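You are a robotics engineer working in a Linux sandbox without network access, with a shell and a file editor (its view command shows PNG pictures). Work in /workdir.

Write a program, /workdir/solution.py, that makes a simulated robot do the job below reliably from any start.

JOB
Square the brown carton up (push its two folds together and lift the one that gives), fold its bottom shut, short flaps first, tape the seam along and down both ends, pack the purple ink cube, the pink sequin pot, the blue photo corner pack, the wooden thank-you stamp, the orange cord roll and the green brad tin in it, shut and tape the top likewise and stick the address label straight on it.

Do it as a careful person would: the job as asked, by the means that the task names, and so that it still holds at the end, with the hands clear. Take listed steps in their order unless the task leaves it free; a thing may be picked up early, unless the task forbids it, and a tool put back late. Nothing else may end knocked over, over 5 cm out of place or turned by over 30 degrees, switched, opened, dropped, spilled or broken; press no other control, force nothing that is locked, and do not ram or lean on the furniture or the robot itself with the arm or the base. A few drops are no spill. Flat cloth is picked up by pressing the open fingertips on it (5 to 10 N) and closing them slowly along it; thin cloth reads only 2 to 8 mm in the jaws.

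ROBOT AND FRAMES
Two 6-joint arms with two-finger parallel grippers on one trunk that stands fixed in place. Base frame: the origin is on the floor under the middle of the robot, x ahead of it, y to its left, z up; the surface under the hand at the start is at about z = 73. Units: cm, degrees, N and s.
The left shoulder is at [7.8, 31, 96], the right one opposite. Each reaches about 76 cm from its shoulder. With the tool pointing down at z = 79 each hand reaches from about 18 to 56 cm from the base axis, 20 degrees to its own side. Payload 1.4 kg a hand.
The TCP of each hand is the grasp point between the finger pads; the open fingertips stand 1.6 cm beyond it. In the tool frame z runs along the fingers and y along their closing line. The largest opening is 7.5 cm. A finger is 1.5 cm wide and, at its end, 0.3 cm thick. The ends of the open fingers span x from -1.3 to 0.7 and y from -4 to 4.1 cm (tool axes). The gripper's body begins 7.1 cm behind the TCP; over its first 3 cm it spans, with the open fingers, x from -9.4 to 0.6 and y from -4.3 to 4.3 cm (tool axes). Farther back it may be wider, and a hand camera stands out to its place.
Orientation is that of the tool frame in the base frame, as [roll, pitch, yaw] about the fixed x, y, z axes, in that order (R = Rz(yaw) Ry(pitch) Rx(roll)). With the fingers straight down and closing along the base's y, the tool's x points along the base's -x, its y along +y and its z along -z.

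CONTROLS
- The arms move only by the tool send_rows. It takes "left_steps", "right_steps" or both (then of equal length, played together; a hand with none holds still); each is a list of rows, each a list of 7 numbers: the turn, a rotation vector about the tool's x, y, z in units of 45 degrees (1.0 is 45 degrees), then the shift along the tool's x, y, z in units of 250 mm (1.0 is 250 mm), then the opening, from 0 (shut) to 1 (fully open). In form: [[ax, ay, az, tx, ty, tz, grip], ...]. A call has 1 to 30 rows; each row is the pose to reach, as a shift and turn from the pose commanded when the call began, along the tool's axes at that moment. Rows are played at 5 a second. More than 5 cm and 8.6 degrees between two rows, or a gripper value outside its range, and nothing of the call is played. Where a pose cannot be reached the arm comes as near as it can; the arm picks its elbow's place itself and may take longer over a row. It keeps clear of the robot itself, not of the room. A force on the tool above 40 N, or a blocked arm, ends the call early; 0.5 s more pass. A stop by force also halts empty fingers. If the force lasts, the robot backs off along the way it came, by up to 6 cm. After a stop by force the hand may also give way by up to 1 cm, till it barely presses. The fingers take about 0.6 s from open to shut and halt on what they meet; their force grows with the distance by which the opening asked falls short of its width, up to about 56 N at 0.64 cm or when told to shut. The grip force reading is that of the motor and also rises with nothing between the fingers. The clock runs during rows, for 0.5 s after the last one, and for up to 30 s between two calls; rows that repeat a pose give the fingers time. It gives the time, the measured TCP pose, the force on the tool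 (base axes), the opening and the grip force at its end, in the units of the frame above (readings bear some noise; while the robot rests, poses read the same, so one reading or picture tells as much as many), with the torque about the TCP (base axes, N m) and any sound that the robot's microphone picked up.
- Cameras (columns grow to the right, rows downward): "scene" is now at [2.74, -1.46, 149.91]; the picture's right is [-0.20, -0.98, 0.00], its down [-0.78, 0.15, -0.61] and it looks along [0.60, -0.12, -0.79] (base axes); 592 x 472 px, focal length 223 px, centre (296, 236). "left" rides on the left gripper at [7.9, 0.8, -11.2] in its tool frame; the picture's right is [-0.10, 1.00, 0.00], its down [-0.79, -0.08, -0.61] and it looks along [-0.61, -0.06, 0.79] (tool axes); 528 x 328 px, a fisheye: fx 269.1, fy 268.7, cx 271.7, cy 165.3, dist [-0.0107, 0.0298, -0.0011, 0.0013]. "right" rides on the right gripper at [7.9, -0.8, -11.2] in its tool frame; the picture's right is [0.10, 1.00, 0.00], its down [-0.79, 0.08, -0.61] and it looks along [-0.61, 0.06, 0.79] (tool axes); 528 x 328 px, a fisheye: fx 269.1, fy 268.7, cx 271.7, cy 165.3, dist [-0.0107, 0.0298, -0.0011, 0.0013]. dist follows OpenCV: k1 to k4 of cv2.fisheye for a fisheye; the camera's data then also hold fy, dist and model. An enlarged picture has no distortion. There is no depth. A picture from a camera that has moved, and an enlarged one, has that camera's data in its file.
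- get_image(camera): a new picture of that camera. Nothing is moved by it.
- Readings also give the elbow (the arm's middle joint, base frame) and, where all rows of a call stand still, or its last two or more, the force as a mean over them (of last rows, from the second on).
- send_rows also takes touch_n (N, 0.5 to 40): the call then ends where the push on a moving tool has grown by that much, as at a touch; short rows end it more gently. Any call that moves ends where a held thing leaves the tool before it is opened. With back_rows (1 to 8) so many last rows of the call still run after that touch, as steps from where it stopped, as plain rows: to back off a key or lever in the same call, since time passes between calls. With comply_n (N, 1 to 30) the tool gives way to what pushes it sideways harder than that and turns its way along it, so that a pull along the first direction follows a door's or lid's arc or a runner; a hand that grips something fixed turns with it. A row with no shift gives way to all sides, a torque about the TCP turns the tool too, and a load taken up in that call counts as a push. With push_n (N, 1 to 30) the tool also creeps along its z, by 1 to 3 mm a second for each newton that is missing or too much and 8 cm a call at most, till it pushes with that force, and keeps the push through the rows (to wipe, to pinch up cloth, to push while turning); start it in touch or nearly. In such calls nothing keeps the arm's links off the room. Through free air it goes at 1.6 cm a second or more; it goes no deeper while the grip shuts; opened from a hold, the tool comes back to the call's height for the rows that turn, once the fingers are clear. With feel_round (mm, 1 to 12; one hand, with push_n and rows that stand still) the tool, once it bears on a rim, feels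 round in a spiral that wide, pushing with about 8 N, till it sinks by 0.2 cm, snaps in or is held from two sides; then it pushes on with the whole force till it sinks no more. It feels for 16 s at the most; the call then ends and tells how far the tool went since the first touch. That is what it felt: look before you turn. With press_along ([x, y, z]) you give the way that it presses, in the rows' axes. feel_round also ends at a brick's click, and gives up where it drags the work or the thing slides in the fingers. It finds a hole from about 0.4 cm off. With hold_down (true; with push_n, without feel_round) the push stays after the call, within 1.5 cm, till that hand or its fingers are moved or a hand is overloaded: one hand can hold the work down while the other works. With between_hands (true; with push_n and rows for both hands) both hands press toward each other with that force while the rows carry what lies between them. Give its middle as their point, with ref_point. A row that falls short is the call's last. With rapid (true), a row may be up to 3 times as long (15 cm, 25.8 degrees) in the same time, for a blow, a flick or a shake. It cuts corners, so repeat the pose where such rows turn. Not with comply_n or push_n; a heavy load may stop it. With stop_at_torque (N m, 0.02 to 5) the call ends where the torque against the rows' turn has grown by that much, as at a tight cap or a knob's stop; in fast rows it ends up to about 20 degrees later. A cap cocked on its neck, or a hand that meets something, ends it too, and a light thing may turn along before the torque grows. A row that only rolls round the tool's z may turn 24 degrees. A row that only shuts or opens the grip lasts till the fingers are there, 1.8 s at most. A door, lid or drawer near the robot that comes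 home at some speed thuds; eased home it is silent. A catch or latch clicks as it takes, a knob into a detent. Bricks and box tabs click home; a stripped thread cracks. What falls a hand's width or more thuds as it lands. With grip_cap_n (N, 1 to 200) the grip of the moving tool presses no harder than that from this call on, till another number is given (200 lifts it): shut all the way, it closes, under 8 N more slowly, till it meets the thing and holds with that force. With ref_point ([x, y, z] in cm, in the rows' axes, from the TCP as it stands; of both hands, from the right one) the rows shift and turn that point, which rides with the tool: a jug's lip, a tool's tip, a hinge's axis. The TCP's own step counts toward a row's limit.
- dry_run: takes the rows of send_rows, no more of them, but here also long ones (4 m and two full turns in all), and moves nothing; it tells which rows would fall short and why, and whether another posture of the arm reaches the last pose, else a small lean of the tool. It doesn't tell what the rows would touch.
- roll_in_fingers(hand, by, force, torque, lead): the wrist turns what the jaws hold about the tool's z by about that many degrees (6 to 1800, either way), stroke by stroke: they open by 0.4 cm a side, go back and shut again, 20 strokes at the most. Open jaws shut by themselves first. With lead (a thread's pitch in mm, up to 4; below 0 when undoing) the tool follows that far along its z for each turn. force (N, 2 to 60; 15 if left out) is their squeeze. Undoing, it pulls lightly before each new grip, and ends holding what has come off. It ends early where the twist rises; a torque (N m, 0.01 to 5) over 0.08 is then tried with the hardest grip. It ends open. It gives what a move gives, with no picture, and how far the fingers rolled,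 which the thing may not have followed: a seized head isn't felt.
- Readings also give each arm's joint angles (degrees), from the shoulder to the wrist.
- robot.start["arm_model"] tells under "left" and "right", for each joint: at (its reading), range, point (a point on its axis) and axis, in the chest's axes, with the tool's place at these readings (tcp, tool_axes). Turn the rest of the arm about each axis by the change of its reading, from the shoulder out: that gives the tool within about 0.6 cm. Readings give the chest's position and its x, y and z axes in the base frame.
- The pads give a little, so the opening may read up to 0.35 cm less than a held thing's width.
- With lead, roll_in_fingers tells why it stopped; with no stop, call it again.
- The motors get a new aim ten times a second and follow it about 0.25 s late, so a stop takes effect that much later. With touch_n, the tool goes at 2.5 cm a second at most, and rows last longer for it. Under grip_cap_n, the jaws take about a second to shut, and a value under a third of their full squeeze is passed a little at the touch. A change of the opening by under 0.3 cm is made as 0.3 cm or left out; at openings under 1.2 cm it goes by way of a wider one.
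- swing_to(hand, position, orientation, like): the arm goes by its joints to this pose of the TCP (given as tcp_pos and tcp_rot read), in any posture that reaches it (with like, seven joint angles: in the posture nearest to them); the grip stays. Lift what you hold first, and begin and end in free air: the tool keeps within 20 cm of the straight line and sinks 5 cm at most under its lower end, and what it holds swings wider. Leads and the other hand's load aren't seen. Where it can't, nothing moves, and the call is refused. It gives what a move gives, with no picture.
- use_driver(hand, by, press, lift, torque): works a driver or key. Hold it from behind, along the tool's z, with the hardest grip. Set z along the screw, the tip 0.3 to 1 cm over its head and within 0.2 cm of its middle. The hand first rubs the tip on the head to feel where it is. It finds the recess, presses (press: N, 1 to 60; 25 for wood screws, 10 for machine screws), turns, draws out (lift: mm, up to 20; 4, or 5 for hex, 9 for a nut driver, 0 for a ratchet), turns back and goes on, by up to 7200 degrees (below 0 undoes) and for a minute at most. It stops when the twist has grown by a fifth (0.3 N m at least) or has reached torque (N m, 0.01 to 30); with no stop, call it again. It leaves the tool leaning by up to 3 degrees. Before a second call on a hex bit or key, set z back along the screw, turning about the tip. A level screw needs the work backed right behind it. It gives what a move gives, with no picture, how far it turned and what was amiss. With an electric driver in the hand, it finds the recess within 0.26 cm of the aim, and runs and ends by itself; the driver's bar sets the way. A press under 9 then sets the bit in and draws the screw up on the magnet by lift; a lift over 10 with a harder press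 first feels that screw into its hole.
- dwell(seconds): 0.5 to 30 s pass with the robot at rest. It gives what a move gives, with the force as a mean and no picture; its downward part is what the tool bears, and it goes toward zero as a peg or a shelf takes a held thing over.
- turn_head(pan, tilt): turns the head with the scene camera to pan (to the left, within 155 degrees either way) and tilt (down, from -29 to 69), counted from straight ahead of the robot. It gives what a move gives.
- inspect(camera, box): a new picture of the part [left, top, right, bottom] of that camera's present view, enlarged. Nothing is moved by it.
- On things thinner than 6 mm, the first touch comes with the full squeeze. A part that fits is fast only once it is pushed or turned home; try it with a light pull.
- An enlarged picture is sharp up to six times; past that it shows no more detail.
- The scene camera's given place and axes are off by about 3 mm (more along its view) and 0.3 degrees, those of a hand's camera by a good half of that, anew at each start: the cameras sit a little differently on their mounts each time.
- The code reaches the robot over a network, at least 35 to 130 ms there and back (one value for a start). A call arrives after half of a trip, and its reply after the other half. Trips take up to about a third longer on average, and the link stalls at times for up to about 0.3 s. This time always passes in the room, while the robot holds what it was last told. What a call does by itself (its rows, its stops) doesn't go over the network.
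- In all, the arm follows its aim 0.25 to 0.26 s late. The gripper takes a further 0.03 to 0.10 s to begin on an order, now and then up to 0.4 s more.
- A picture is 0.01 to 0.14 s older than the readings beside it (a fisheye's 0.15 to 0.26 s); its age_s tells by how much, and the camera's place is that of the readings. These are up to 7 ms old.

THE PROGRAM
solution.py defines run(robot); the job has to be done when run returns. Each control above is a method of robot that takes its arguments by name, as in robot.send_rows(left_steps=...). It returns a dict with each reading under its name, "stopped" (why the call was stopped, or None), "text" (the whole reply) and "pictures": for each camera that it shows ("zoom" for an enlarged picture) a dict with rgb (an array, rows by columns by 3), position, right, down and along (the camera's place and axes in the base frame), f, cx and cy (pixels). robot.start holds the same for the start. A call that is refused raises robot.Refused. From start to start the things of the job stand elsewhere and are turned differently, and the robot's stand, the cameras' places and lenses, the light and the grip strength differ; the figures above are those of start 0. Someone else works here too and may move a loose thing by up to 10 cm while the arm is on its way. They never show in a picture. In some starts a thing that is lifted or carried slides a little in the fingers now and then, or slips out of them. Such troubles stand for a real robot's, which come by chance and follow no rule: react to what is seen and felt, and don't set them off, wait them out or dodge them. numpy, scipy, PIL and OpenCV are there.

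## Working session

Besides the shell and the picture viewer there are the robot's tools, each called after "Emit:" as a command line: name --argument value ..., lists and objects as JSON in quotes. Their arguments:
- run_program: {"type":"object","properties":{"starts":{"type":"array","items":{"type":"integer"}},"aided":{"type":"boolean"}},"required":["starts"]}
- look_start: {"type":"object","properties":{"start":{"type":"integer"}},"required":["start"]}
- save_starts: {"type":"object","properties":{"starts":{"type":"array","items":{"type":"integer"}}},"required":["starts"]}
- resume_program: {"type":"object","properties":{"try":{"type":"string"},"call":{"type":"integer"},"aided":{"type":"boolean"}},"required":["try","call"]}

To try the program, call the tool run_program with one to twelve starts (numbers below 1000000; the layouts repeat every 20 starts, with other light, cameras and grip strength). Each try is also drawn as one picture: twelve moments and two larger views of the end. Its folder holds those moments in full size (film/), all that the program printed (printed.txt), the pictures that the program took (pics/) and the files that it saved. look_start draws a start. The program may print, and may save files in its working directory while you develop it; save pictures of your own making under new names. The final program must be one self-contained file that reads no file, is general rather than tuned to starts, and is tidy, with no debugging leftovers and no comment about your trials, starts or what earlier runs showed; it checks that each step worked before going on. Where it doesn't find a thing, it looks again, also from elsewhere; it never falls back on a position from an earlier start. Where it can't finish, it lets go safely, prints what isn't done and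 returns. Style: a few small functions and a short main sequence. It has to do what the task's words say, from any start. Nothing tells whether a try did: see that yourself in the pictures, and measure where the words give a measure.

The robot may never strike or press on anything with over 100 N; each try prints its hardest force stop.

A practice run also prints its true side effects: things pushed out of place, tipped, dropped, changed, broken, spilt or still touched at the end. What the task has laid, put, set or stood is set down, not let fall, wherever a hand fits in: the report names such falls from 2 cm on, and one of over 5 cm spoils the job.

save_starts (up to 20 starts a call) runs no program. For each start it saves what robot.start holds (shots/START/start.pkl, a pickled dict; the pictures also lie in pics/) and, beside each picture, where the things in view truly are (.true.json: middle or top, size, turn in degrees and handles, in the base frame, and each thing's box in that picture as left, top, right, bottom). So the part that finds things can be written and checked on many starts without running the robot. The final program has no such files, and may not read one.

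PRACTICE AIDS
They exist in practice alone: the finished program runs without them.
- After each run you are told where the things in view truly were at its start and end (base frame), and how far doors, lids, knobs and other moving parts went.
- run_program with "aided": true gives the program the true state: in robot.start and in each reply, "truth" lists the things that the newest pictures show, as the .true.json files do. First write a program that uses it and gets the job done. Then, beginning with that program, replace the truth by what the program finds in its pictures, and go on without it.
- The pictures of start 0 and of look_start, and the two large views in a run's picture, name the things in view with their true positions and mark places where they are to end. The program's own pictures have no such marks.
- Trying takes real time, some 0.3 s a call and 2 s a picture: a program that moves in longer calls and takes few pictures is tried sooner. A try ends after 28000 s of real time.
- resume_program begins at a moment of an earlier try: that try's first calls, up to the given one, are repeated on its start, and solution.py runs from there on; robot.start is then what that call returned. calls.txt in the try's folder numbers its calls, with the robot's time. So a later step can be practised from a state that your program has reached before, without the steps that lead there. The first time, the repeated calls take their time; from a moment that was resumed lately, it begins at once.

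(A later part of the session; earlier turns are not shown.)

Emit:
run_program --starts '[1,5,16,0]' --aided true

```text
start 1: the program ran to its end; ended at 797 s after 402 calls; force stops 0; side effects: none; picture: runs/101_start1/film.png
truly, at the start (base frame, cm): brown carton middle [41.7, -12.7, 73.2], turned -106.0 degrees; purple ink cube middle [35.2, 30.9, 74.6], turned -102.0 degrees; brown carton inside top [37.4, -11.5, 80.8], turned -106.0 degrees; pink sequin pot middle [34.1, 23.4, 74.8], turned -97.0 degrees; blue photo corner pack middle [33.0, 15.9, 74.7], turned -101.0 degrees; wooden thank-you stamp middle [42.7, 29.8, 74.7], turned -96.0 degrees; orange cord roll middle [41.6, 22.3, 74.9], turned -100.0 degrees; green brad tin middle [40.5, 14.8, 74.5], turned -95.0 degrees; address label middle [55.6, 11.2, 80.5], turned -80.0 degrees; brown carton left bottom flap middle [34.5, -7.0, 73.8], turned to 0.0 degrees (shut 90.0, open 0.0); brown carton front bottom flap middle [33.2, -10.2, 73.2], turned to 0.0 degrees (shut 90.0, open 0.0); brown carton left wall middle [42.7, -9.3, 73.8], turned to 2.0 degrees (shut 90.0, open 0.0); brown carton back bottom flap middle [29.0, -24.6, 74.1], turned to 0.0 degrees (shut 90.0, open 0.0); supplies tray middle [37.9, 22.8, 73.5], turned -98.0 degrees; brown carton back wall middle [37.5, -27.1, 74.1], turned to 178.0 degrees (shut 90.0, open 0.0); brown carton left top flap middle [50.8, -11.7, 73.8], turned to 0.0 degrees (shut 90.0, open 0.0)
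truly, at the end (base frame, cm): brown carton middle [37.7, -23.7, 85.6], turned -48.0 degrees; purple ink cube middle [35.2, 30.9, 74.6], turned -102.0 degrees; pink sequin pot middle [34.1, 23.4, 74.8], turned -97.0 degrees; blue photo corner pack middle [33.0, 15.9, 74.7], turned -101.0 degrees; wooden thank-you stamp middle [42.7, 29.8, 74.7], turned -96.0 degrees; orange cord roll middle [41.6, 22.3, 74.9], turned -100.0 degrees; green brad tin middle [40.5, 14.8, 74.5], turned -95.0 degrees; address label middle [55.6, 11.2, 80.5], turned -80.0 degrees; window handle middle [39.4, 52.9, 110.7], turned to 0.0 degrees (shut 0.0, open 90.0); supplies tray middle [37.9, 22.8, 73.5], turned -98.0 degrees; brown carton front bottom flap middle [40.0, -21.6, 93.0], turned to 53.3 degrees (shut 90.0, open 0.0); brown carton front top flap middle [37.7, -23.7, 76.8], turned to -0.1 degrees (shut 90.0, open 0.0); brown carton right bottom flap middle [48.7, -24.1, 90.3], turned to 90.1 degrees (shut 90.0, open 0.0); brown carton left bottom flap middle [38.5, -13.4, 90.3], turned to 89.9 degrees (shut 90.0, open 0.0)
truly, parts that move: brown carton left bottom flap turns from 90 (shut) to 0 (open) degrees: 0 at the start, 0 to 144 on the way, 89.9 at the end; brown carton front bottom flap turns from 90 (shut) to 0 (open) degrees: 0 at the start, -0.7 to 90.3 on the way, 53.3 at the end; brown carton left wall turns from 90 (shut) to 0 (open) degrees: 2 at the start, 2 to 135 on the way, 87.4 at the end; brown carton back bottom flap turns from 90 (shut) to 0 (open) degrees: 0 at the start, -11.2 to 90.3 on the way, 53.3 at the end; brown carton back wall turns from 90 (shut) to 0 (open) degrees: 178 at the start, 45 to 178 on the way, 92.6 at the end; brown carton left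 top flap turns from 90 (shut) to 0 (open) degrees: 0 at the start, 0 to 0 on the way, -0 at the end; brown carton front top flap turns from 90 (shut) to 0 (open) degrees: 0 at the start, -6.9 to 7.8 on the way, -0.1 at the end; window handle turns from 0 (shut) to 90 (open) degrees: 0 at the start, 0 to 0 on the way, 0 at the end
A setback in fold_and_tape: the tape gun was stopped or lost
A setback in fold_and_tape: the right hand does not reach there
A setback in fold_and_tape: the right hand does not reach there
A setback in fold_and_tape: the right hand does not reach there
Stopped, because the seam is not taped. Not done: shut and tape the bottom; turn the carton over; pack the items; shut and tape the top; stick the label on; put the tape gun back
calls 402 wall 1880 cpu 27

start 5: the program ran to its end; ended at 812 s after 395 calls; force stops 0; side effects: none; picture: runs/101_start5/film.png
truly, at the start (base frame, cm): brown carton middle [50.6, -16.7, 73.2], turned -88.0 degrees; purple ink cube middle [35.7, 21.6, 74.6], turned -92.0 degrees; brown carton inside top [46.2, -16.8, 80.8], turned -88.0 degrees; pink sequin pot middle [36.0, 14.0, 74.8], turned -87.0 degrees; blue photo corner pack middle [36.3, 6.4, 74.7], turned -91.0 degrees; wooden thank-you stamp middle [43.3, 21.9, 74.7], turned -86.0 degrees; orange cord roll middle [43.6, 14.3, 74.9], turned -90.0 degrees; green brad tin middle [43.9, 6.7, 74.5], turned -85.0 degrees; address label middle [55.5, 11.8, 80.5], turned -79.0 degrees; window handle middle [39.4, 52.9, 110.7], turned to 0.0 degrees (shut 0.0, open 90.0); brown carton left bottom flap middle [42.0, -13.5, 73.8], turned to 0.0 degrees (shut 90.0, open 0.0); brown carton front bottom flap middle [41.7, -17.0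, 73.2], turned to 0.0 degrees (shut 90.0, open 0.0); brown carton back bottom flap middle [42.2, -32.0, 74.1], turned to 0.0 degrees (shut 90.0, open 0.0); brown carton left wall middle [50.5, -13.2, 73.8], turned to 2.0 degrees (shut 90.0, open 0.0); brown carton back wall middle [51.1, -31.7, 74.1], turned to 178.0 degrees (shut 90.0, open 0.0); brown carton left top flap middle [59.0, -12.9, 73.8], turned to 0.0 degrees (shut 90.0, open 0.0)
truly, at the end (base frame, cm): brown carton middle [40.3, -26.0, 85.6], turned -42.0 degrees; purple ink cube middle [35.7, 21.6, 74.6], turned -92.0 degrees; brown carton inside top [45.4, -20.2, 90.1], turned -42.0 degrees; pink sequin pot middle [36.0, 14.0, 74.8], turned -87.0 degrees; blue photo corner pack middle [36.3, 6.4, 74.7], turned -91.0 degrees; wooden thank-you stamp middle [43.3, 21.9, 74.7], turned -86.0 degrees; orange cord roll middle [43.6, 14.3, 74.9], turned -90.0 degrees; green brad tin middle [43.9, 6.7, 74.5], turned -85.0 degrees; address label middle [55.5, 11.8, 80.5], turned -79.0 degrees; supplies tray middle [39.8, 14.1, 73.5], turned -88.0 degrees; brown carton front bottom flap middle [42.3, -23.7, 93.0], turned to 53.3 degrees (shut 90.0, open 0.0); brown carton front top flap middle [40.2, -26.0, 76.8], turned to 0.3 degrees (shut 90.0, open 0.0); brown carton left bottom flap middle [40.0, -15.6, 90.3], turned to 89.8 degrees (shut 90.0, open 0.0)
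truly, parts that move: window handle turns from 0 (shut) to 90 (open) degrees: 0 at the start, 0 to 0 on the way, 0 at the end; brown carton left bottom flap turns from 90 (shut) to 0 (open) degrees: 0 at the start, 0 to 145.7 on the way, 89.8 at the end; brown carton front bottom flap turns from 90 (shut) to 0 (open) degrees: 0 at the start, -0.2 to 90.4 on the way, 53.3 at the end; brown carton back bottom flap turns from 90 (shut) to 0 (open) degrees: 0 at the start, -14.1 to 90.3 on the way, 53.2 at the end; brown carton left wall turns from 90 (shut) to 0 (open) degrees: 2 at the start, 2 to 135 on the way, 87.4 at the end; brown carton back wall turns from 90 (shut) to 0 (open) degrees: 178 at the start, 45 to 178 on the way, 92.6 at the end; brown carton left top flap turns from 90 (shut) to 0 (open) degrees: 0 at the start, 0 to 0 on the way, 0 at the end; brown carton front top flap turns from 90 (shut) to 0 (open) degrees: 0 at the start, -11.4 to 9.5 on the way, 0.3 at the end
A setback in fold_and_tape: the long flaps do not lie flat
A setback in fold_and_tape: the tape gun was stopped or lost
A setback in fold_and_tape: the long flaps do not lie flat
A setback in fold_and_tape: the long flaps do not lie flat
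Stopped, because the seam is not taped. Not done: shut and tape the bottom; turn the carton over; pack the items; shut and tape the top; stick the label on; put the tape gun back
calls 395 wall 1897 cpu 26

start 16: the program ran to its end; ended at 1257 s after 579 calls; force stops 0; side effects: none; picture: runs/101_start16/film.png
truly, at the start (base frame, cm): brown carton middle [32.8, -9.7, 73.2], turned -84.0 degrees; purple ink cube middle [29.9, 11.1, 74.6], turned 85.0 degrees; brown carton inside top [28.4, -10.2, 80.8], turned -84.0 degrees; pink sequin pot middle [30.0, 18.7, 74.8], turned 90.0 degrees; blue photo corner pack middle [30.2, 26.3, 74.7], turned 86.0 degrees; wooden thank-you stamp middle [22.3, 11.3, 74.7], turned 91.0 degrees; orange cord roll middle [22.4, 18.9, 74.9], turned 87.0 degrees; green brad tin middle [22.6, 26.5, 74.5], turned 92.0 degrees; address label middle [49.1, 19.0, 80.5], turned -85.0 degrees; supplies tray middle [26.2, 18.8, 73.5], turned 89.0 degrees; brown carton left bottom flap middle [24.0, -7.1, 73.8], turned to 0.0 degrees (shut 90.0, open 0.0); brown carton front bottom flap middle [24.0, -10.6, 73.2], turned to 0.0 degrees (shut 90.0, open 0.0); brown carton left wall middle [32.5, -6.2, 73.8], turned to 2.0 degrees (shut 90.0, open 0.0); label feeder middle [51.7, 19.2, 76.7], turned -85.0 degrees; brown carton left top flap middle [40.9, -5.3, 73.8], turned to 0.0 degrees (shut 90.0, open 0.0); brown carton back bottom flap middle [25.6, -25.5, 74.1], turned to 0.0 degrees (shut 90.0, open 0.0)
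truly, at the end (base frame, cm): brown carton middle [50.0, -23.3, 78.2], turned -84.0 degrees; purple ink cube middle [46.1, -16.7, 74.9], turned 9.0 degrees; brown carton inside top [42.4, -24.1, 73.8], turned -84.0 degrees; pink sequin pot middle [30.0, 18.6, 74.8], turned 90.0 degrees; blue photo corner pack middle [27.2, 26.6, 74.7], turned 86.0 degrees; wooden thank-you stamp middle [22.2, 11.1, 74.7], turned 91.0 degrees; orange cord roll middle [22.4, 18.7, 74.9], turned 87.0 degrees; green brad tin middle [22.6, 26.3, 74.5], turned 92.0 degrees; address label middle [49.1, 19.0, 80.5], turned -85.0 degrees; supplies tray middle [26.2, 18.6, 73.5], turned 89.0 degrees; brown carton back top flap middle [34.9, -25.5, 87.1], turned to 0.6 degrees (shut 90.0, open 0.0); brown carton right top flap middle [43.7, -35.5, 86.7], turned to 0.0 degrees (shut 90.0, open 0.0); teal tape gun middle [35.5, -43.1, 75.9], turned 3.0 degrees; brown carton back wall middle [34.8, -25.5, 78.2], turned to 91.9 degrees (shut 90.0, open 0.0); brown carton right wall middle [43.7, -35.5, 78.2], turned to 88.1 degrees (shut 90.0, open 0.0); label feeder middle [51.7, 19.2, 76.7], turned -85.0 degrees
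truly, parts that move: brown carton left bottom flap turns from 90 (shut) to 0 (open) degrees: 0 at the start, 0 to 145.1 on the way, 89.8 at the end; brown carton front bottom flap turns from 90 (shut) to 0 (open) degrees: 0 at the start, -0.2 to 90.4 on the way, 90.2 at the end; brown carton left wall turns from 90 (shut) to 0 (open) degrees: 2 at the start, 2 to 135 on the way, 88.1 at the end; brown carton left top flap turns from 90 (shut) to 0 (open) degrees: 0 at the start, -0.6 to 0 on the way, -0.6 at the end; brown carton back bottom flap turns from 90 (shut) to 0 (open) degrees: 0 at the start, -17.4 to 90.3 on the way, 90.1 at the end; brown carton front top flap turns from 90 (shut) to 0 (open) degrees: 0 at the start, -4.1 to 3.2 on the way, -0.2 at the end; brown carton back wall turns from 90 (shut) to 0 (open) degrees: 178 at the start, 45 to 178 on the way, 91.9 at the end; brown carton back top flap turns from 90 (shut) to 0 (open) degrees: 0 at the start, 0 to 1.8 on the way, 0.6 at the end
A setback in fold_and_tape: the tape does not take on the carton's end
A setback in pack: the pink sequin pot is not packed
A setback in pack: the pink sequin pot is not packed
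Stopped, because the pink sequin pot is not packed. Not done: pack the items; shut and tape the top; stick the label on; put the tape gun back
calls 579 wall 3037 cpu 55

start 0: the program ran to its end; ended at 855 s after 415 calls; force stops 0; side effects: none; picture: runs/101_start0/film.png
truly, at the start (base frame, cm): brown carton middle [55.8, -20.5, 73.2], turned -85.0 degrees; purple ink cube middle [56.6, 5.8, 74.6], turned 105.0 degrees; brown carton inside top [51.3, -20.8, 80.8], turned -85.0 degrees; pink sequin pot middle [54.1, 13.0, 74.8], turned 110.0 degrees; blue photo corner pack middle [51.7, 20.2, 74.7], turned 106.0 degrees; wooden thank-you stamp middle [49.4, 3.4, 74.7], turned 111.0 degrees; orange cord roll middle [46.9, 10.5, 74.9], turned 107.0 degrees; green brad tin middle [44.5, 17.7, 74.5], turned 112.0 degrees; address label middle [68.8, 4.6, 80.5], turned -105.0 degrees; brown carton left bottom flap middle [47.0, -17.7, 73.8], turned to 0.0 degrees (shut 90.0, open 0.0); brown carton front bottom flap middle [46.9, -21.2, 73.2], turned to 0.0 degrees (shut 90.0, open 0.0); window handle middle [49.4, 47.9, 110.7], turned to 0.0 degrees (shut 0.0, open 90.0); brown carton left wall middle [55.5, -17.0, 73.8], turned to 2.0 degrees (shut 90.0, open 0.0); brown carton back bottom flap middle [48.2, -36.1, 74.1], turned to 0.0 degrees (shut 90.0, open 0.0); brown carton left top flap middle [64.0, -16.2, 73.8], turned to 0.0 degrees (shut 90.0, open 0.0); brown carton back wall middle [57.1, -35.4, 74.1], turned to 178.0 degrees (shut 90.0, open 0.0)
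truly, at the end (base frame, cm): brown carton middle [43.5, -20.5, 85.6], turned -44.0 degrees; purple ink cube middle [56.6, 5.8, 74.6], turned 105.0 degrees; brown carton inside top [48.8, -15.0, 90.1], turned -44.0 degrees; pink sequin pot middle [54.1, 13.0, 74.8], turned 110.0 degrees; blue photo corner pack middle [51.7, 20.2, 74.7], turned 106.0 degrees; wooden thank-you stamp middle [49.4, 3.4, 74.7], turned 111.0 degrees; orange cord roll middle [46.9, 10.5, 74.9], turned 107.0 degrees; green brad tin middle [44.5, 17.7, 74.5], turned 112.0 degrees; address label middle [68.8, 4.6, 80.5], turned -105.0 degrees; window handle middle [49.4, 47.9, 110.7], turned to 0.0 degrees (shut 0.0, open 90.0)
truly, parts that move: brown carton left bottom flap turns from 90 (shut) to 0 (open) degrees: 0 at the start, 0 to 144.9 on the way, 89.9 at the end; brown carton front bottom flap turns from 90 (shut) to 0 (open) degrees: 0 at the start, -0.7 to 90.4 on the way, 53.3 at the end; window handle turns from 0 (shut) to 90 (open) degrees: 0 at the start, 0 to 0 on the way, 0 at the end; brown carton left wall turns from 90 (shut) to 0 (open) degrees: 2 at the start, 2 to 135 on the way, 87.4 at the end; brown carton back bottom flap turns from 90 (shut) to 0 (open) degrees: 0 at the start, -14.4 to 90.4 on the way, 53.3 at the end; brown carton left top flap turns from 90 (shut) to 0 (open) degrees: 0 at the start, 0 to 0 on the way, -0 at the end; brown carton back wall turns from 90 (shut) to 0 (open) degrees: 178 at the start, 45 to 178 on the way, 92.6 at the end; brown carton front top flap turns from 90 (shut) to 0 (open) degrees: 0 at the start, -7.5 to 2.8 on the way, 1.1 at the end
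A setback in fold_and_tape: the right hand does not reach there
A setback in fold_and_tape: the right hand does not reach there
A setback in fold_and_tape: the long flaps do not lie flat
A setback in fold_and_tape: the long flaps do not lie flat
Stopped, because the seam is not taped. Not done: shut and tape the bottom; turn the carton over; pack the items; shut and tape the top; stick the label on; put the tape gun back
calls 415 wall 2032 cpu 26
```

```bash
cd /workdir; wc -l *.py | tail -50
```

```text
    18 b2.py
    19 b3.py
     9 b4.py
   181 box.py
     9 c1.py
    22 c2.py
   107 cal.py
    51 cam.py
   324 core.py
    29 dj.py
     4 ed.py
    24 g1.py
    27 h4.py
   204 items.py
   359 job.py
    81 k1.py
    38 k2.py
    23 k3.py
    16 k4.py
    15 k5.py
    10 k6.py
    12 k7.py
    13 k8.py
     8 k9.py
   106 label.py
    15 lb1.py
   127 main.py
    12 mont.py
    96 off.py
    23 offplan.py
    20 pk1.py
     6 s2.py
   151 see.py
  1934 solution.py
     1 t0.py
     6 t1.py
     7 t2.py
     7 t3.py
     9 t4.py
    24 t5.py
    21 t6.py
   235 tape.py
     6 tdev.py
    21 v2.py
    21 v3.py
    20 v4.py
    31 v5.py
    18 v6.py
    14 v7.py
  4618 total
```

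```bash
cd /workdir; cat core.py
```

```text
import collections
import contextlib
import itertools

import cv2
import numpy as np
from scipy import ndimage, optimize
from scipy.spatial.transform import Rotation

X, Y, Z = np.eye(3)
TABLE = 73.0
HANDS = ("left", "right")
SIDE = {"left": 1, "right": -1}


class Failed(Exception):
    """A step of the job did not work."""


# ---------------------------------------------------------------- geometry

def vec(*values):
    return np.array(values, float)


def unit(v):
    return v / np.linalg.norm(v, axis=-1, keepdims=True)


def rot(axis, degrees):
    return Rotation.from_rotvec(np.multiply.outer(np.radians(degrees), axis)).as_matrix()


def turn_between(a, b):
    return np.degrees(Rotation.from_matrix(a.T @ b).magnitude())


def sin(degrees):
    return np.sin(np.radians(degrees))


def cos(degrees):
    return np.cos(np.radians(degrees))


def heading(v):
    return np.degrees(np.arctan2(v[..., 1], v[..., 0]))


def wrap(degrees, period=360):
    return (degrees + period / 2) % period - period / 2


DOWN = rot(Y, 180)


def tool(yaw=0, lean=0, pitch=0, roll=0):
    """Fingers down, rolled, their tips pitched ahead and leant to the left, all turned by yaw."""
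    return rot(Z, yaw) @ rot(X, lean) @ rot(Y, -pitch) @ DOWN @ rot(Z, roll)


# ---------------------------------------------------------------- the arms' model

LIMITS = vec((-148, 173), (-88, 118), (2, 175), (-88, 88), (2, 178), (-118, 118))
STIFFNESS = vec(250, 250, 250, 12.5, 12.5, 10)
UPPER_ARM, FOREARM, WRIST_LINK, WRIST = 26.4, 25.224, 7.4, vec(-4.4, 0, -16.63)
TRIM = {hand: np.zeros(9) for hand in HANDS}  # what each arm's readings lack: six joint angles and a shift
AS_READ = np.zeros(9)
PARK = {"left": vec(-10, -35, 120, 75, 90, 0), "right": vec(-65, -20, 110, 70, 90, 0)}


def forward(hand, q, trim=None):
    """Tool position and axes, and points along the arm, for arrays of joint angles."""
    s, trim = -SIDE[hand], TRIM[hand] if trim is None else trim
    q1, q2, q3, q4, q5, q6 = np.moveaxis((q + trim[:6])[..., None], -2, 0)
    out, across = cos(q1) * X + sin(s * q1) * Y, cos(q1) * Y - sin(s * q1) * X

    def rising(angle):
        return cos(angle) * out + sin(angle) * Z

    shoulder = vec(6, -30 * s, 96) + trim[6:] + 2 * out
    elbow = shoulder + UPPER_ARM * rising(90 - q2)
    joint = elbow + FOREARM * rising(103.76 - q2 - q3)
    link, up = rising(90 - q2 - q3 - q4), rising(180 - q2 - q3 - q4)
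    wrist = joint + WRIST_LINK * link
    z = sin(q5) * link + s * cos(q5) * across
    x = np.cross(up, z) * sin(s * q6) - up * cos(q6)
    axes = np.stack([x, np.cross(z, x), z], -1)
    back = elbow + 5 * rising(180 - q2 - q3)
    arm = [wrist, wrist + 5.5 * up, joint, (joint + wrist + 5 * up) / 2, (elbow + back) / 2]
    arm += [joint + (back - joint) * t for t in (.25, .5, .75)]
    return wrist - axes @ WRIST, axes, np.stack(arm, -2)


def inverse(hand, p, axes, trim=None):
    """Joint angles for arrays of tool poses, and the degrees left to the nearest limit."""
    s, trim = -SIDE[hand], TRIM[hand] if trim is None else trim
    w = p + axes @ WRIST - vec(6, -30 * s, 96) - trim[6:]
    out = unit(w * (1, 1, 0))
    x, y, z = np.moveaxis(axes, -1, 0)
    pitch = np.degrees(np.arctan2(-z[..., 2], (z * out).sum(-1)))
    up = sin(pitch)[..., None] * out + cos(pitch)[..., None] * Z
    r = (w * out).sum(-1) - 2 - WRIST_LINK * cos(pitch)
    h = w[..., 2] + WRIST_LINK * sin(pitch)
    d = np.hypot(r, h)
    bend = np.arccos(np.clip((d * d + UPPER_ARM ** 2 - FOREARM ** 2) / (2 * d * UPPER_ARM), -1, 1))
    q2 = 90 - np.degrees(np.arctan2(h, r) + bend)
    q3 = 103.76 - q2 - np.degrees(np.arctan2(h - UPPER_ARM * cos(q2), r - UPPER_ARM * sin(q2)))
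    q5 = np.degrees(np.arccos(np.clip(s * (z * np.cross(Z, out)).sum(-1), -1, 1)))
    q6 = np.degrees(np.arctan2(s * (y * up).sum(-1), -(x * up).sum(-1)))
    q = np.stack([s * heading(w), q2, q3, wrap(pitch - q2 - q3 + 90), q5, q6], -1) - trim[:6]
    margin = np.minimum(q - LIMITS[:, 0], LIMITS[:, 1] - q).min(-1)
    return q, np.minimum(margin, (51.2 - d) * 10)


def retrimmed(hand, pose, old, new):
    """A tool pose that holds for the old trim, as it is for the new one."""
    q = inverse(hand, *pose[:2], old)[0]
    before, after = forward(hand, q, old), forward(hand, q, new)
    return pose[0] + after[0] - before[0], after[1] @ before[1].T @ pose[1]


def braced(hand, p, axes, *loads):
    """The pose to command so that the soft arm stays at (p, axes) while it exerts (force, tool point) loads."""
    q = inverse(hand, p, axes)[0]
    places, frames, _ = forward(hand, q + np.degrees(1e-4) * np.eye(6))
    torque = sum((places + frames @ at - p - axes @ at) @ force for force, at in loads) * 100
    return forward(hand, np.clip(q + np.degrees(torque / STIFFNESS), LIMITS[:, 0] + .5, LIMITS[:, 1] - .5))[:2]


def balls(hand, q, grip, extra=()):
    """The arm and the hand, without the fingertips, as balls: their middles and radii."""
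    p, axes, arm = forward(hand, q)
    parts = [(-4.4, 0, -10, 3.1), (-4.4, 0, -13, 3.1), (-8.2, 0, -9.3, 1.7), (8, 0, -11.7, 2), (3.5, 0, -11.7, 1)]
    parts += [(x, y, -7, 1.3) for x in (-8.4, -4.4, -.6) for y in (-3.1, 0, 3.1)]
    for s, (x, z, radius) in itertools.product((1, -1), ((-8.3, -5.8, 1.3), (-.7, -5.8, 1.3), (-4.6, -3.6, .9), (-.4, -3.3, .9))):
        parts.append((x, s * (grip * 3.75 + radius), z, radius))
    parts = np.array(parts + list(extra))
    middles = p[..., None, :] + np.einsum("...ij,kj->...ki", axes, parts[:, :3])
    return np.concatenate([middles, arm], -2), np.concatenate([parts[:, 3], (3.3, 4.2, 4.5, 4, 6, 4, 4.2, 4.5)])


def block(middle, half, axes=np.eye(3), rounding=0.0):
    return np.asarray(middle, float), np.asarray(half, float), axes, rounding


BODY = [block((0, 0, 83.5), (17.2, 45, 5)), block((0, 0, 120), (0, 0, 40), rounding=3.5),
        block((6, 30, 92), (0, 0, 5), rounding=6), block((6, -30, 92), (0, 0, 5), rounding=6)]


def arm_blocks(hand, poses, extra=(), spare=3.0):
    """The room that an arm claims from the other one in these poses."""
    return [block(middle, (0, 0, 0), rounding=radius + spare) for pose in poses
            for middle, radius in zip(*balls(hand, inverse(hand, *pose)[0], .4, extra))]


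def clearance(middles, radii, blocks):
    """The least gap between the balls and the blocks."""
    points, gap = np.array(middles.reshape(-1, 3).T, np.float32, order="C"), np.inf
    for middle, half, axes, rounding in blocks:
        d = np.abs(np.float32(axes.T) @ points - np.float32(middle @ axes)[:, None]) - np.float32(half)[:, None]
        gap = np.minimum(gap, np.sqrt((np.maximum(d, 0) ** 2).sum(0)) + np.minimum(d.max(0), 0) - np.float32(rounding))
    return (gap.reshape(middles.shape[:-1]) - radii).min(-1)


def hardship(hand, paths, grip, blocks, extra=(), room=1.5):
    """For each list of poses, how near it comes to the joints' limits or to the blocks: 0 if not at all."""
    q, margin = inverse(hand, *(np.array([[pose[i] for pose in path] for path in paths]) for i in (0, 1)))
    margin, gap = margin.min(-1), clearance(*balls(hand, q, grip, extra), blocks).min(-1)
    LAST["margin"], LAST["gap"] = margin, gap
    return (np.maximum(0, 15 - margin) * 2 + np.maximum(0, 4 - margin) * 50
            + np.maximum(0, room - gap) * 30 + np.maximum(0, .4 - gap) * 200)


def easiest(hand, options, poses, grip, blocks, cost=lambda *option: 0, extra=(), room=1.5):
    """Of all combinations of options, the one whose poses(...) keep best within reach and clear of the blocks."""
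    options = list(itertools.product(*options))
    scores = hardship(hand, [poses(*option) for option in options], grip, blocks, extra, room)
    best = int(np.argmin(scores + [cost(*option) for option in options]))
    note("easiest", hand, options[best], "margin", LAST["margin"][best].round(), "gap", LAST["gap"][best].round(1))
    return options[best]


def free_way(hand, start, goal, grip, blocks, extra, seed):
    """Joint angles from start to goal, by way of the posture that keeps the way short and clear."""
    extra = list(extra) + [(-.3, s * grip * 3.75, .6, 1.2) for s in (1, -1)]
    random = np.random.default_rng(seed)
    vias = start + (goal - start) * random.uniform(.1, .9, (240, 1))
    vias += random.normal(size=(240, 6)) * (25, 30, 30, 25, 15, 15) * np.linspace(0, 1.3, 240)[:, None]
    vias = np.clip(vias, LIMITS[:, 0] + (0, 30, 25, 3, 10, 3), LIMITS[:, 1] - (0, 0, 20, 3, 10, 3))[:, None]
    t = np.linspace(0, 1, 13)[1:, None]
    ways = np.concatenate([start + (vias - start) * t, vias + (goal - vias) * t], 1)
    middles, radii = balls(hand, ways, grip, extra)
    length = np.linalg.norm(np.diff(middles[..., [0, -9], :], axis=1), axis=-1).sum((1, 2))
    lack = np.maximum(0, 4 - clearance(middles, radii, blocks))
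    cramped = np.maximum(0, 24 - np.linalg.norm(middles[..., -8, :2] - (6, 30 * SIDE[hand]), axis=-1)).max(1)
    cramped += np.maximum(0, 3 - inverse(hand, *forward(hand, ways)[:2])[1]).max(1)
    best = int(np.argmin(length / 2 + (lack ** 2).sum(1) * 3 + lack.max(1) * 30 + cramped * 10))
    if lack[best].max() > 3: note("TIGHT way", hand, 4 - lack[best].max(), lack[best].argmax())
    return ways[best]


# ---------------------------------------------------------------- moving

class Arms:
    """The robot, with the pose and the grip that each hand was last told."""

    def __init__(self, robot):
        self.robot, self.reading = robot, robot.start
        self.aim = {hand: self.pose(hand) for hand in HANDS}
        self.grip = {hand: min(1.0, self.opening(hand) / 7.5) for hand in HANDS}
        self.load = dict.fromkeys(HANDS, ())

    def call(self, name, **arguments):
        try:
            reply = getattr(self.robot, name)(**arguments)
        except self.robot.Refused as refusal:
            raise Failed(f"the robot refused a call: {refusal}")
        if "left_tcp_pos" in reply:
            self.reading = reply
        return reply

    def read_pose(self, hand):
        axes = Rotation.from_euler("xyz", self.reading[hand + "_tcp_rot"], degrees=True).as_matrix()
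        return np.array(self.reading[hand + "_tcp_pos"], float), axes

    def pose(self, hand):
        return retrimmed(hand, self.read_pose(hand), AS_READ, TRIM[hand])

    def point(self, hand, at):
        p, axes = self.pose(hand)
        return p + axes @ at

    def force(self, hand):
        return np.array(self.reading[hand + "_contact_force"], float)

    def opening(self, hand):
        return self.reading[hand + "_opening"]

    def holds(self, hand):
        return self.grip[hand] == 0 and self.opening(hand) > 1.7

    def heard(self, sound):
        return sum(line.count(sound) for line in self.reading["text"].splitlines() if line.startswith("heard"))

    def play(self, paths, step=3.0, turn=7.0, **options):
        """Take the hands together through their lists of poses (position, axes[, grip]); False if stopped."""
        count = max(len(path) for path in paths.values())
        rows = {hand: [(*self.aim[hand], self.grip[hand])] for hand in paths}
        for i in range(count):
            legs = {hand: (rows[hand][-1], path[min(i, len(path) - 1)]) for hand, path in paths.items()}
            parts = max(max(np.linalg.norm(b[0] - a[0]) / step, turn_between(a[1], b[1]) / turn) for a, b in legs.values())
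            parts = max(1, int(np.ceil(parts)))
            for hand, (a, b) in legs.items():
                swing = Rotation.from_matrix(a[1].T @ b[1]).as_rotvec()
                for t in np.arange(1, parts + 1) / parts:
                    axes = a[1] @ Rotation.from_rotvec(swing * t).as_matrix()
                    rows[hand].append((a[0] + (b[0] - a[0]) * t, axes, b[2] if len(b) > 2 else a[2]))
        check_rows(rows)
        for first in range(1, len(next(iter(rows.values()))), 30):
            steps = {}
            for hand in paths:
                chunk = rows[hand][first - 1:first + 30]
                (p0, axes0, _), *told = [(*retrimmed(hand, row, TRIM[hand], AS_READ), row[2]) for row in chunk]
                steps[hand + "_steps"] = [
                    [*(Rotation.from_matrix(axes0.T @ axes).as_rotvec(degrees=True) / 45).tolist(),
                     *(axes0.T @ (p - p0) / 25).tolist(), float(grip)] for p, axes, grip in told]
                self.aim[hand], self.grip[hand] = chunk[-1][:2], chunk[-1][2]
            reply = self.call("send_rows", **steps, **options)
            if reply["stopped"] or "out of reach" in reply["text"]:
                note("STOPPED", reply["stopped"] or re.findall(".*out of reach.*", reply["text"]))
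                before, self.aim = self.aim, {hand: self.pose(hand) for hand in HANDS}
                for hand in set(HANDS) - set(paths):
                    if np.linalg.norm(before[hand][0] - self.aim[hand][0]) > 1:
                        self.play({hand: [before[hand]]}, 1)
                return False
        return True

    def shift(self, step=3.0, **given):
        shifts = {hand: given.pop(hand) for hand in HANDS if hand in given}
        return self.play({hand: [(self.aim[hand][0] + by, self.aim[hand][1])] for hand, by in shifts.items()}, step, **given)

    def jaws(self, **grips):
        return self.play({hand: [(*self.aim[hand], grip)] * 3 for hand, grip in grips.items()})

    def travel(self, hand, goal, grip, blocks):
        """Bring a hand through free air, round the blocks and the other arm, to its goal pose."""
        other, = set(HANDS) - {hand}
        if inverse(hand, *goal)[1] < -4:
            raise Failed(f"the {hand} hand does not reach there")
        blocks = blocks + arm_blocks(other, [self.pose(other)], self.load[other])
        for seed in range(3):
            ends = inverse(hand, *self.aim[hand])[0], inverse(hand, *goal)[0]
            way = free_way(hand, *ends, max(grip, self.grip[hand]), blocks, self.load[hand], seed)
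            if self.play({hand: [(*pose, grip) for pose in zip(*forward(hand, way)[:2])]}, 4.3, 7.4):
                return
        raise Failed("an arm does not get through")

    def settle(self, goals, tolerance=.12):
        """Correct the commands for sag and friction until the hands read as at their goals (position, axes)."""
        for _ in range(3):
            errors = {hand: goal[0] - self.pose(hand)[0] for hand, goal in goals.items()}
            errors = {hand: error for hand, error in errors.items() if np.linalg.norm(error) > tolerance}
            if errors:
                self.shift(**{hand: np.clip(error * .8, -1, 1) for hand, error in errors.items()})

    def track(self, goals, at, offsets):
        """Move to the goals plus the offsets, and add to these what the tools' points `at` still fall short."""
        moved = self.play({hand: [(p + offsets[hand], axes)] for hand, (p, axes) in goals.items()}, 1.5)
        for hand, (p, axes) in goals.items():
            offsets[hand] = offsets[hand] + np.clip(.8 * (p + axes @ at[hand] - self.point(hand, at[hand])), -.8, .8)
        return moved

    def touch_down(self, hand, at, reach=3.0):
        """Lower the hand until the tool's point `at` no longer follows; the height that it then reads."""
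        start, free = self.point(hand, at)[2], self.force(hand)[2]
        for depth in np.arange(.3, reach, .3):
            before = self.point(hand, at)[2]
            self.shift(**{hand: -.3 * Z})
            height, push = self.point(hand, at)[2], self.force(hand)[2] - free
            note("touch", hand[0], round(depth, 1), round(before - height, 2), round(height, 2), self.force(hand))
            if push > 7 or push > 2.5 and before - height < .1 and height > start - depth + .2:
                return height
        raise Failed("a hand did not find the surface under it")
```

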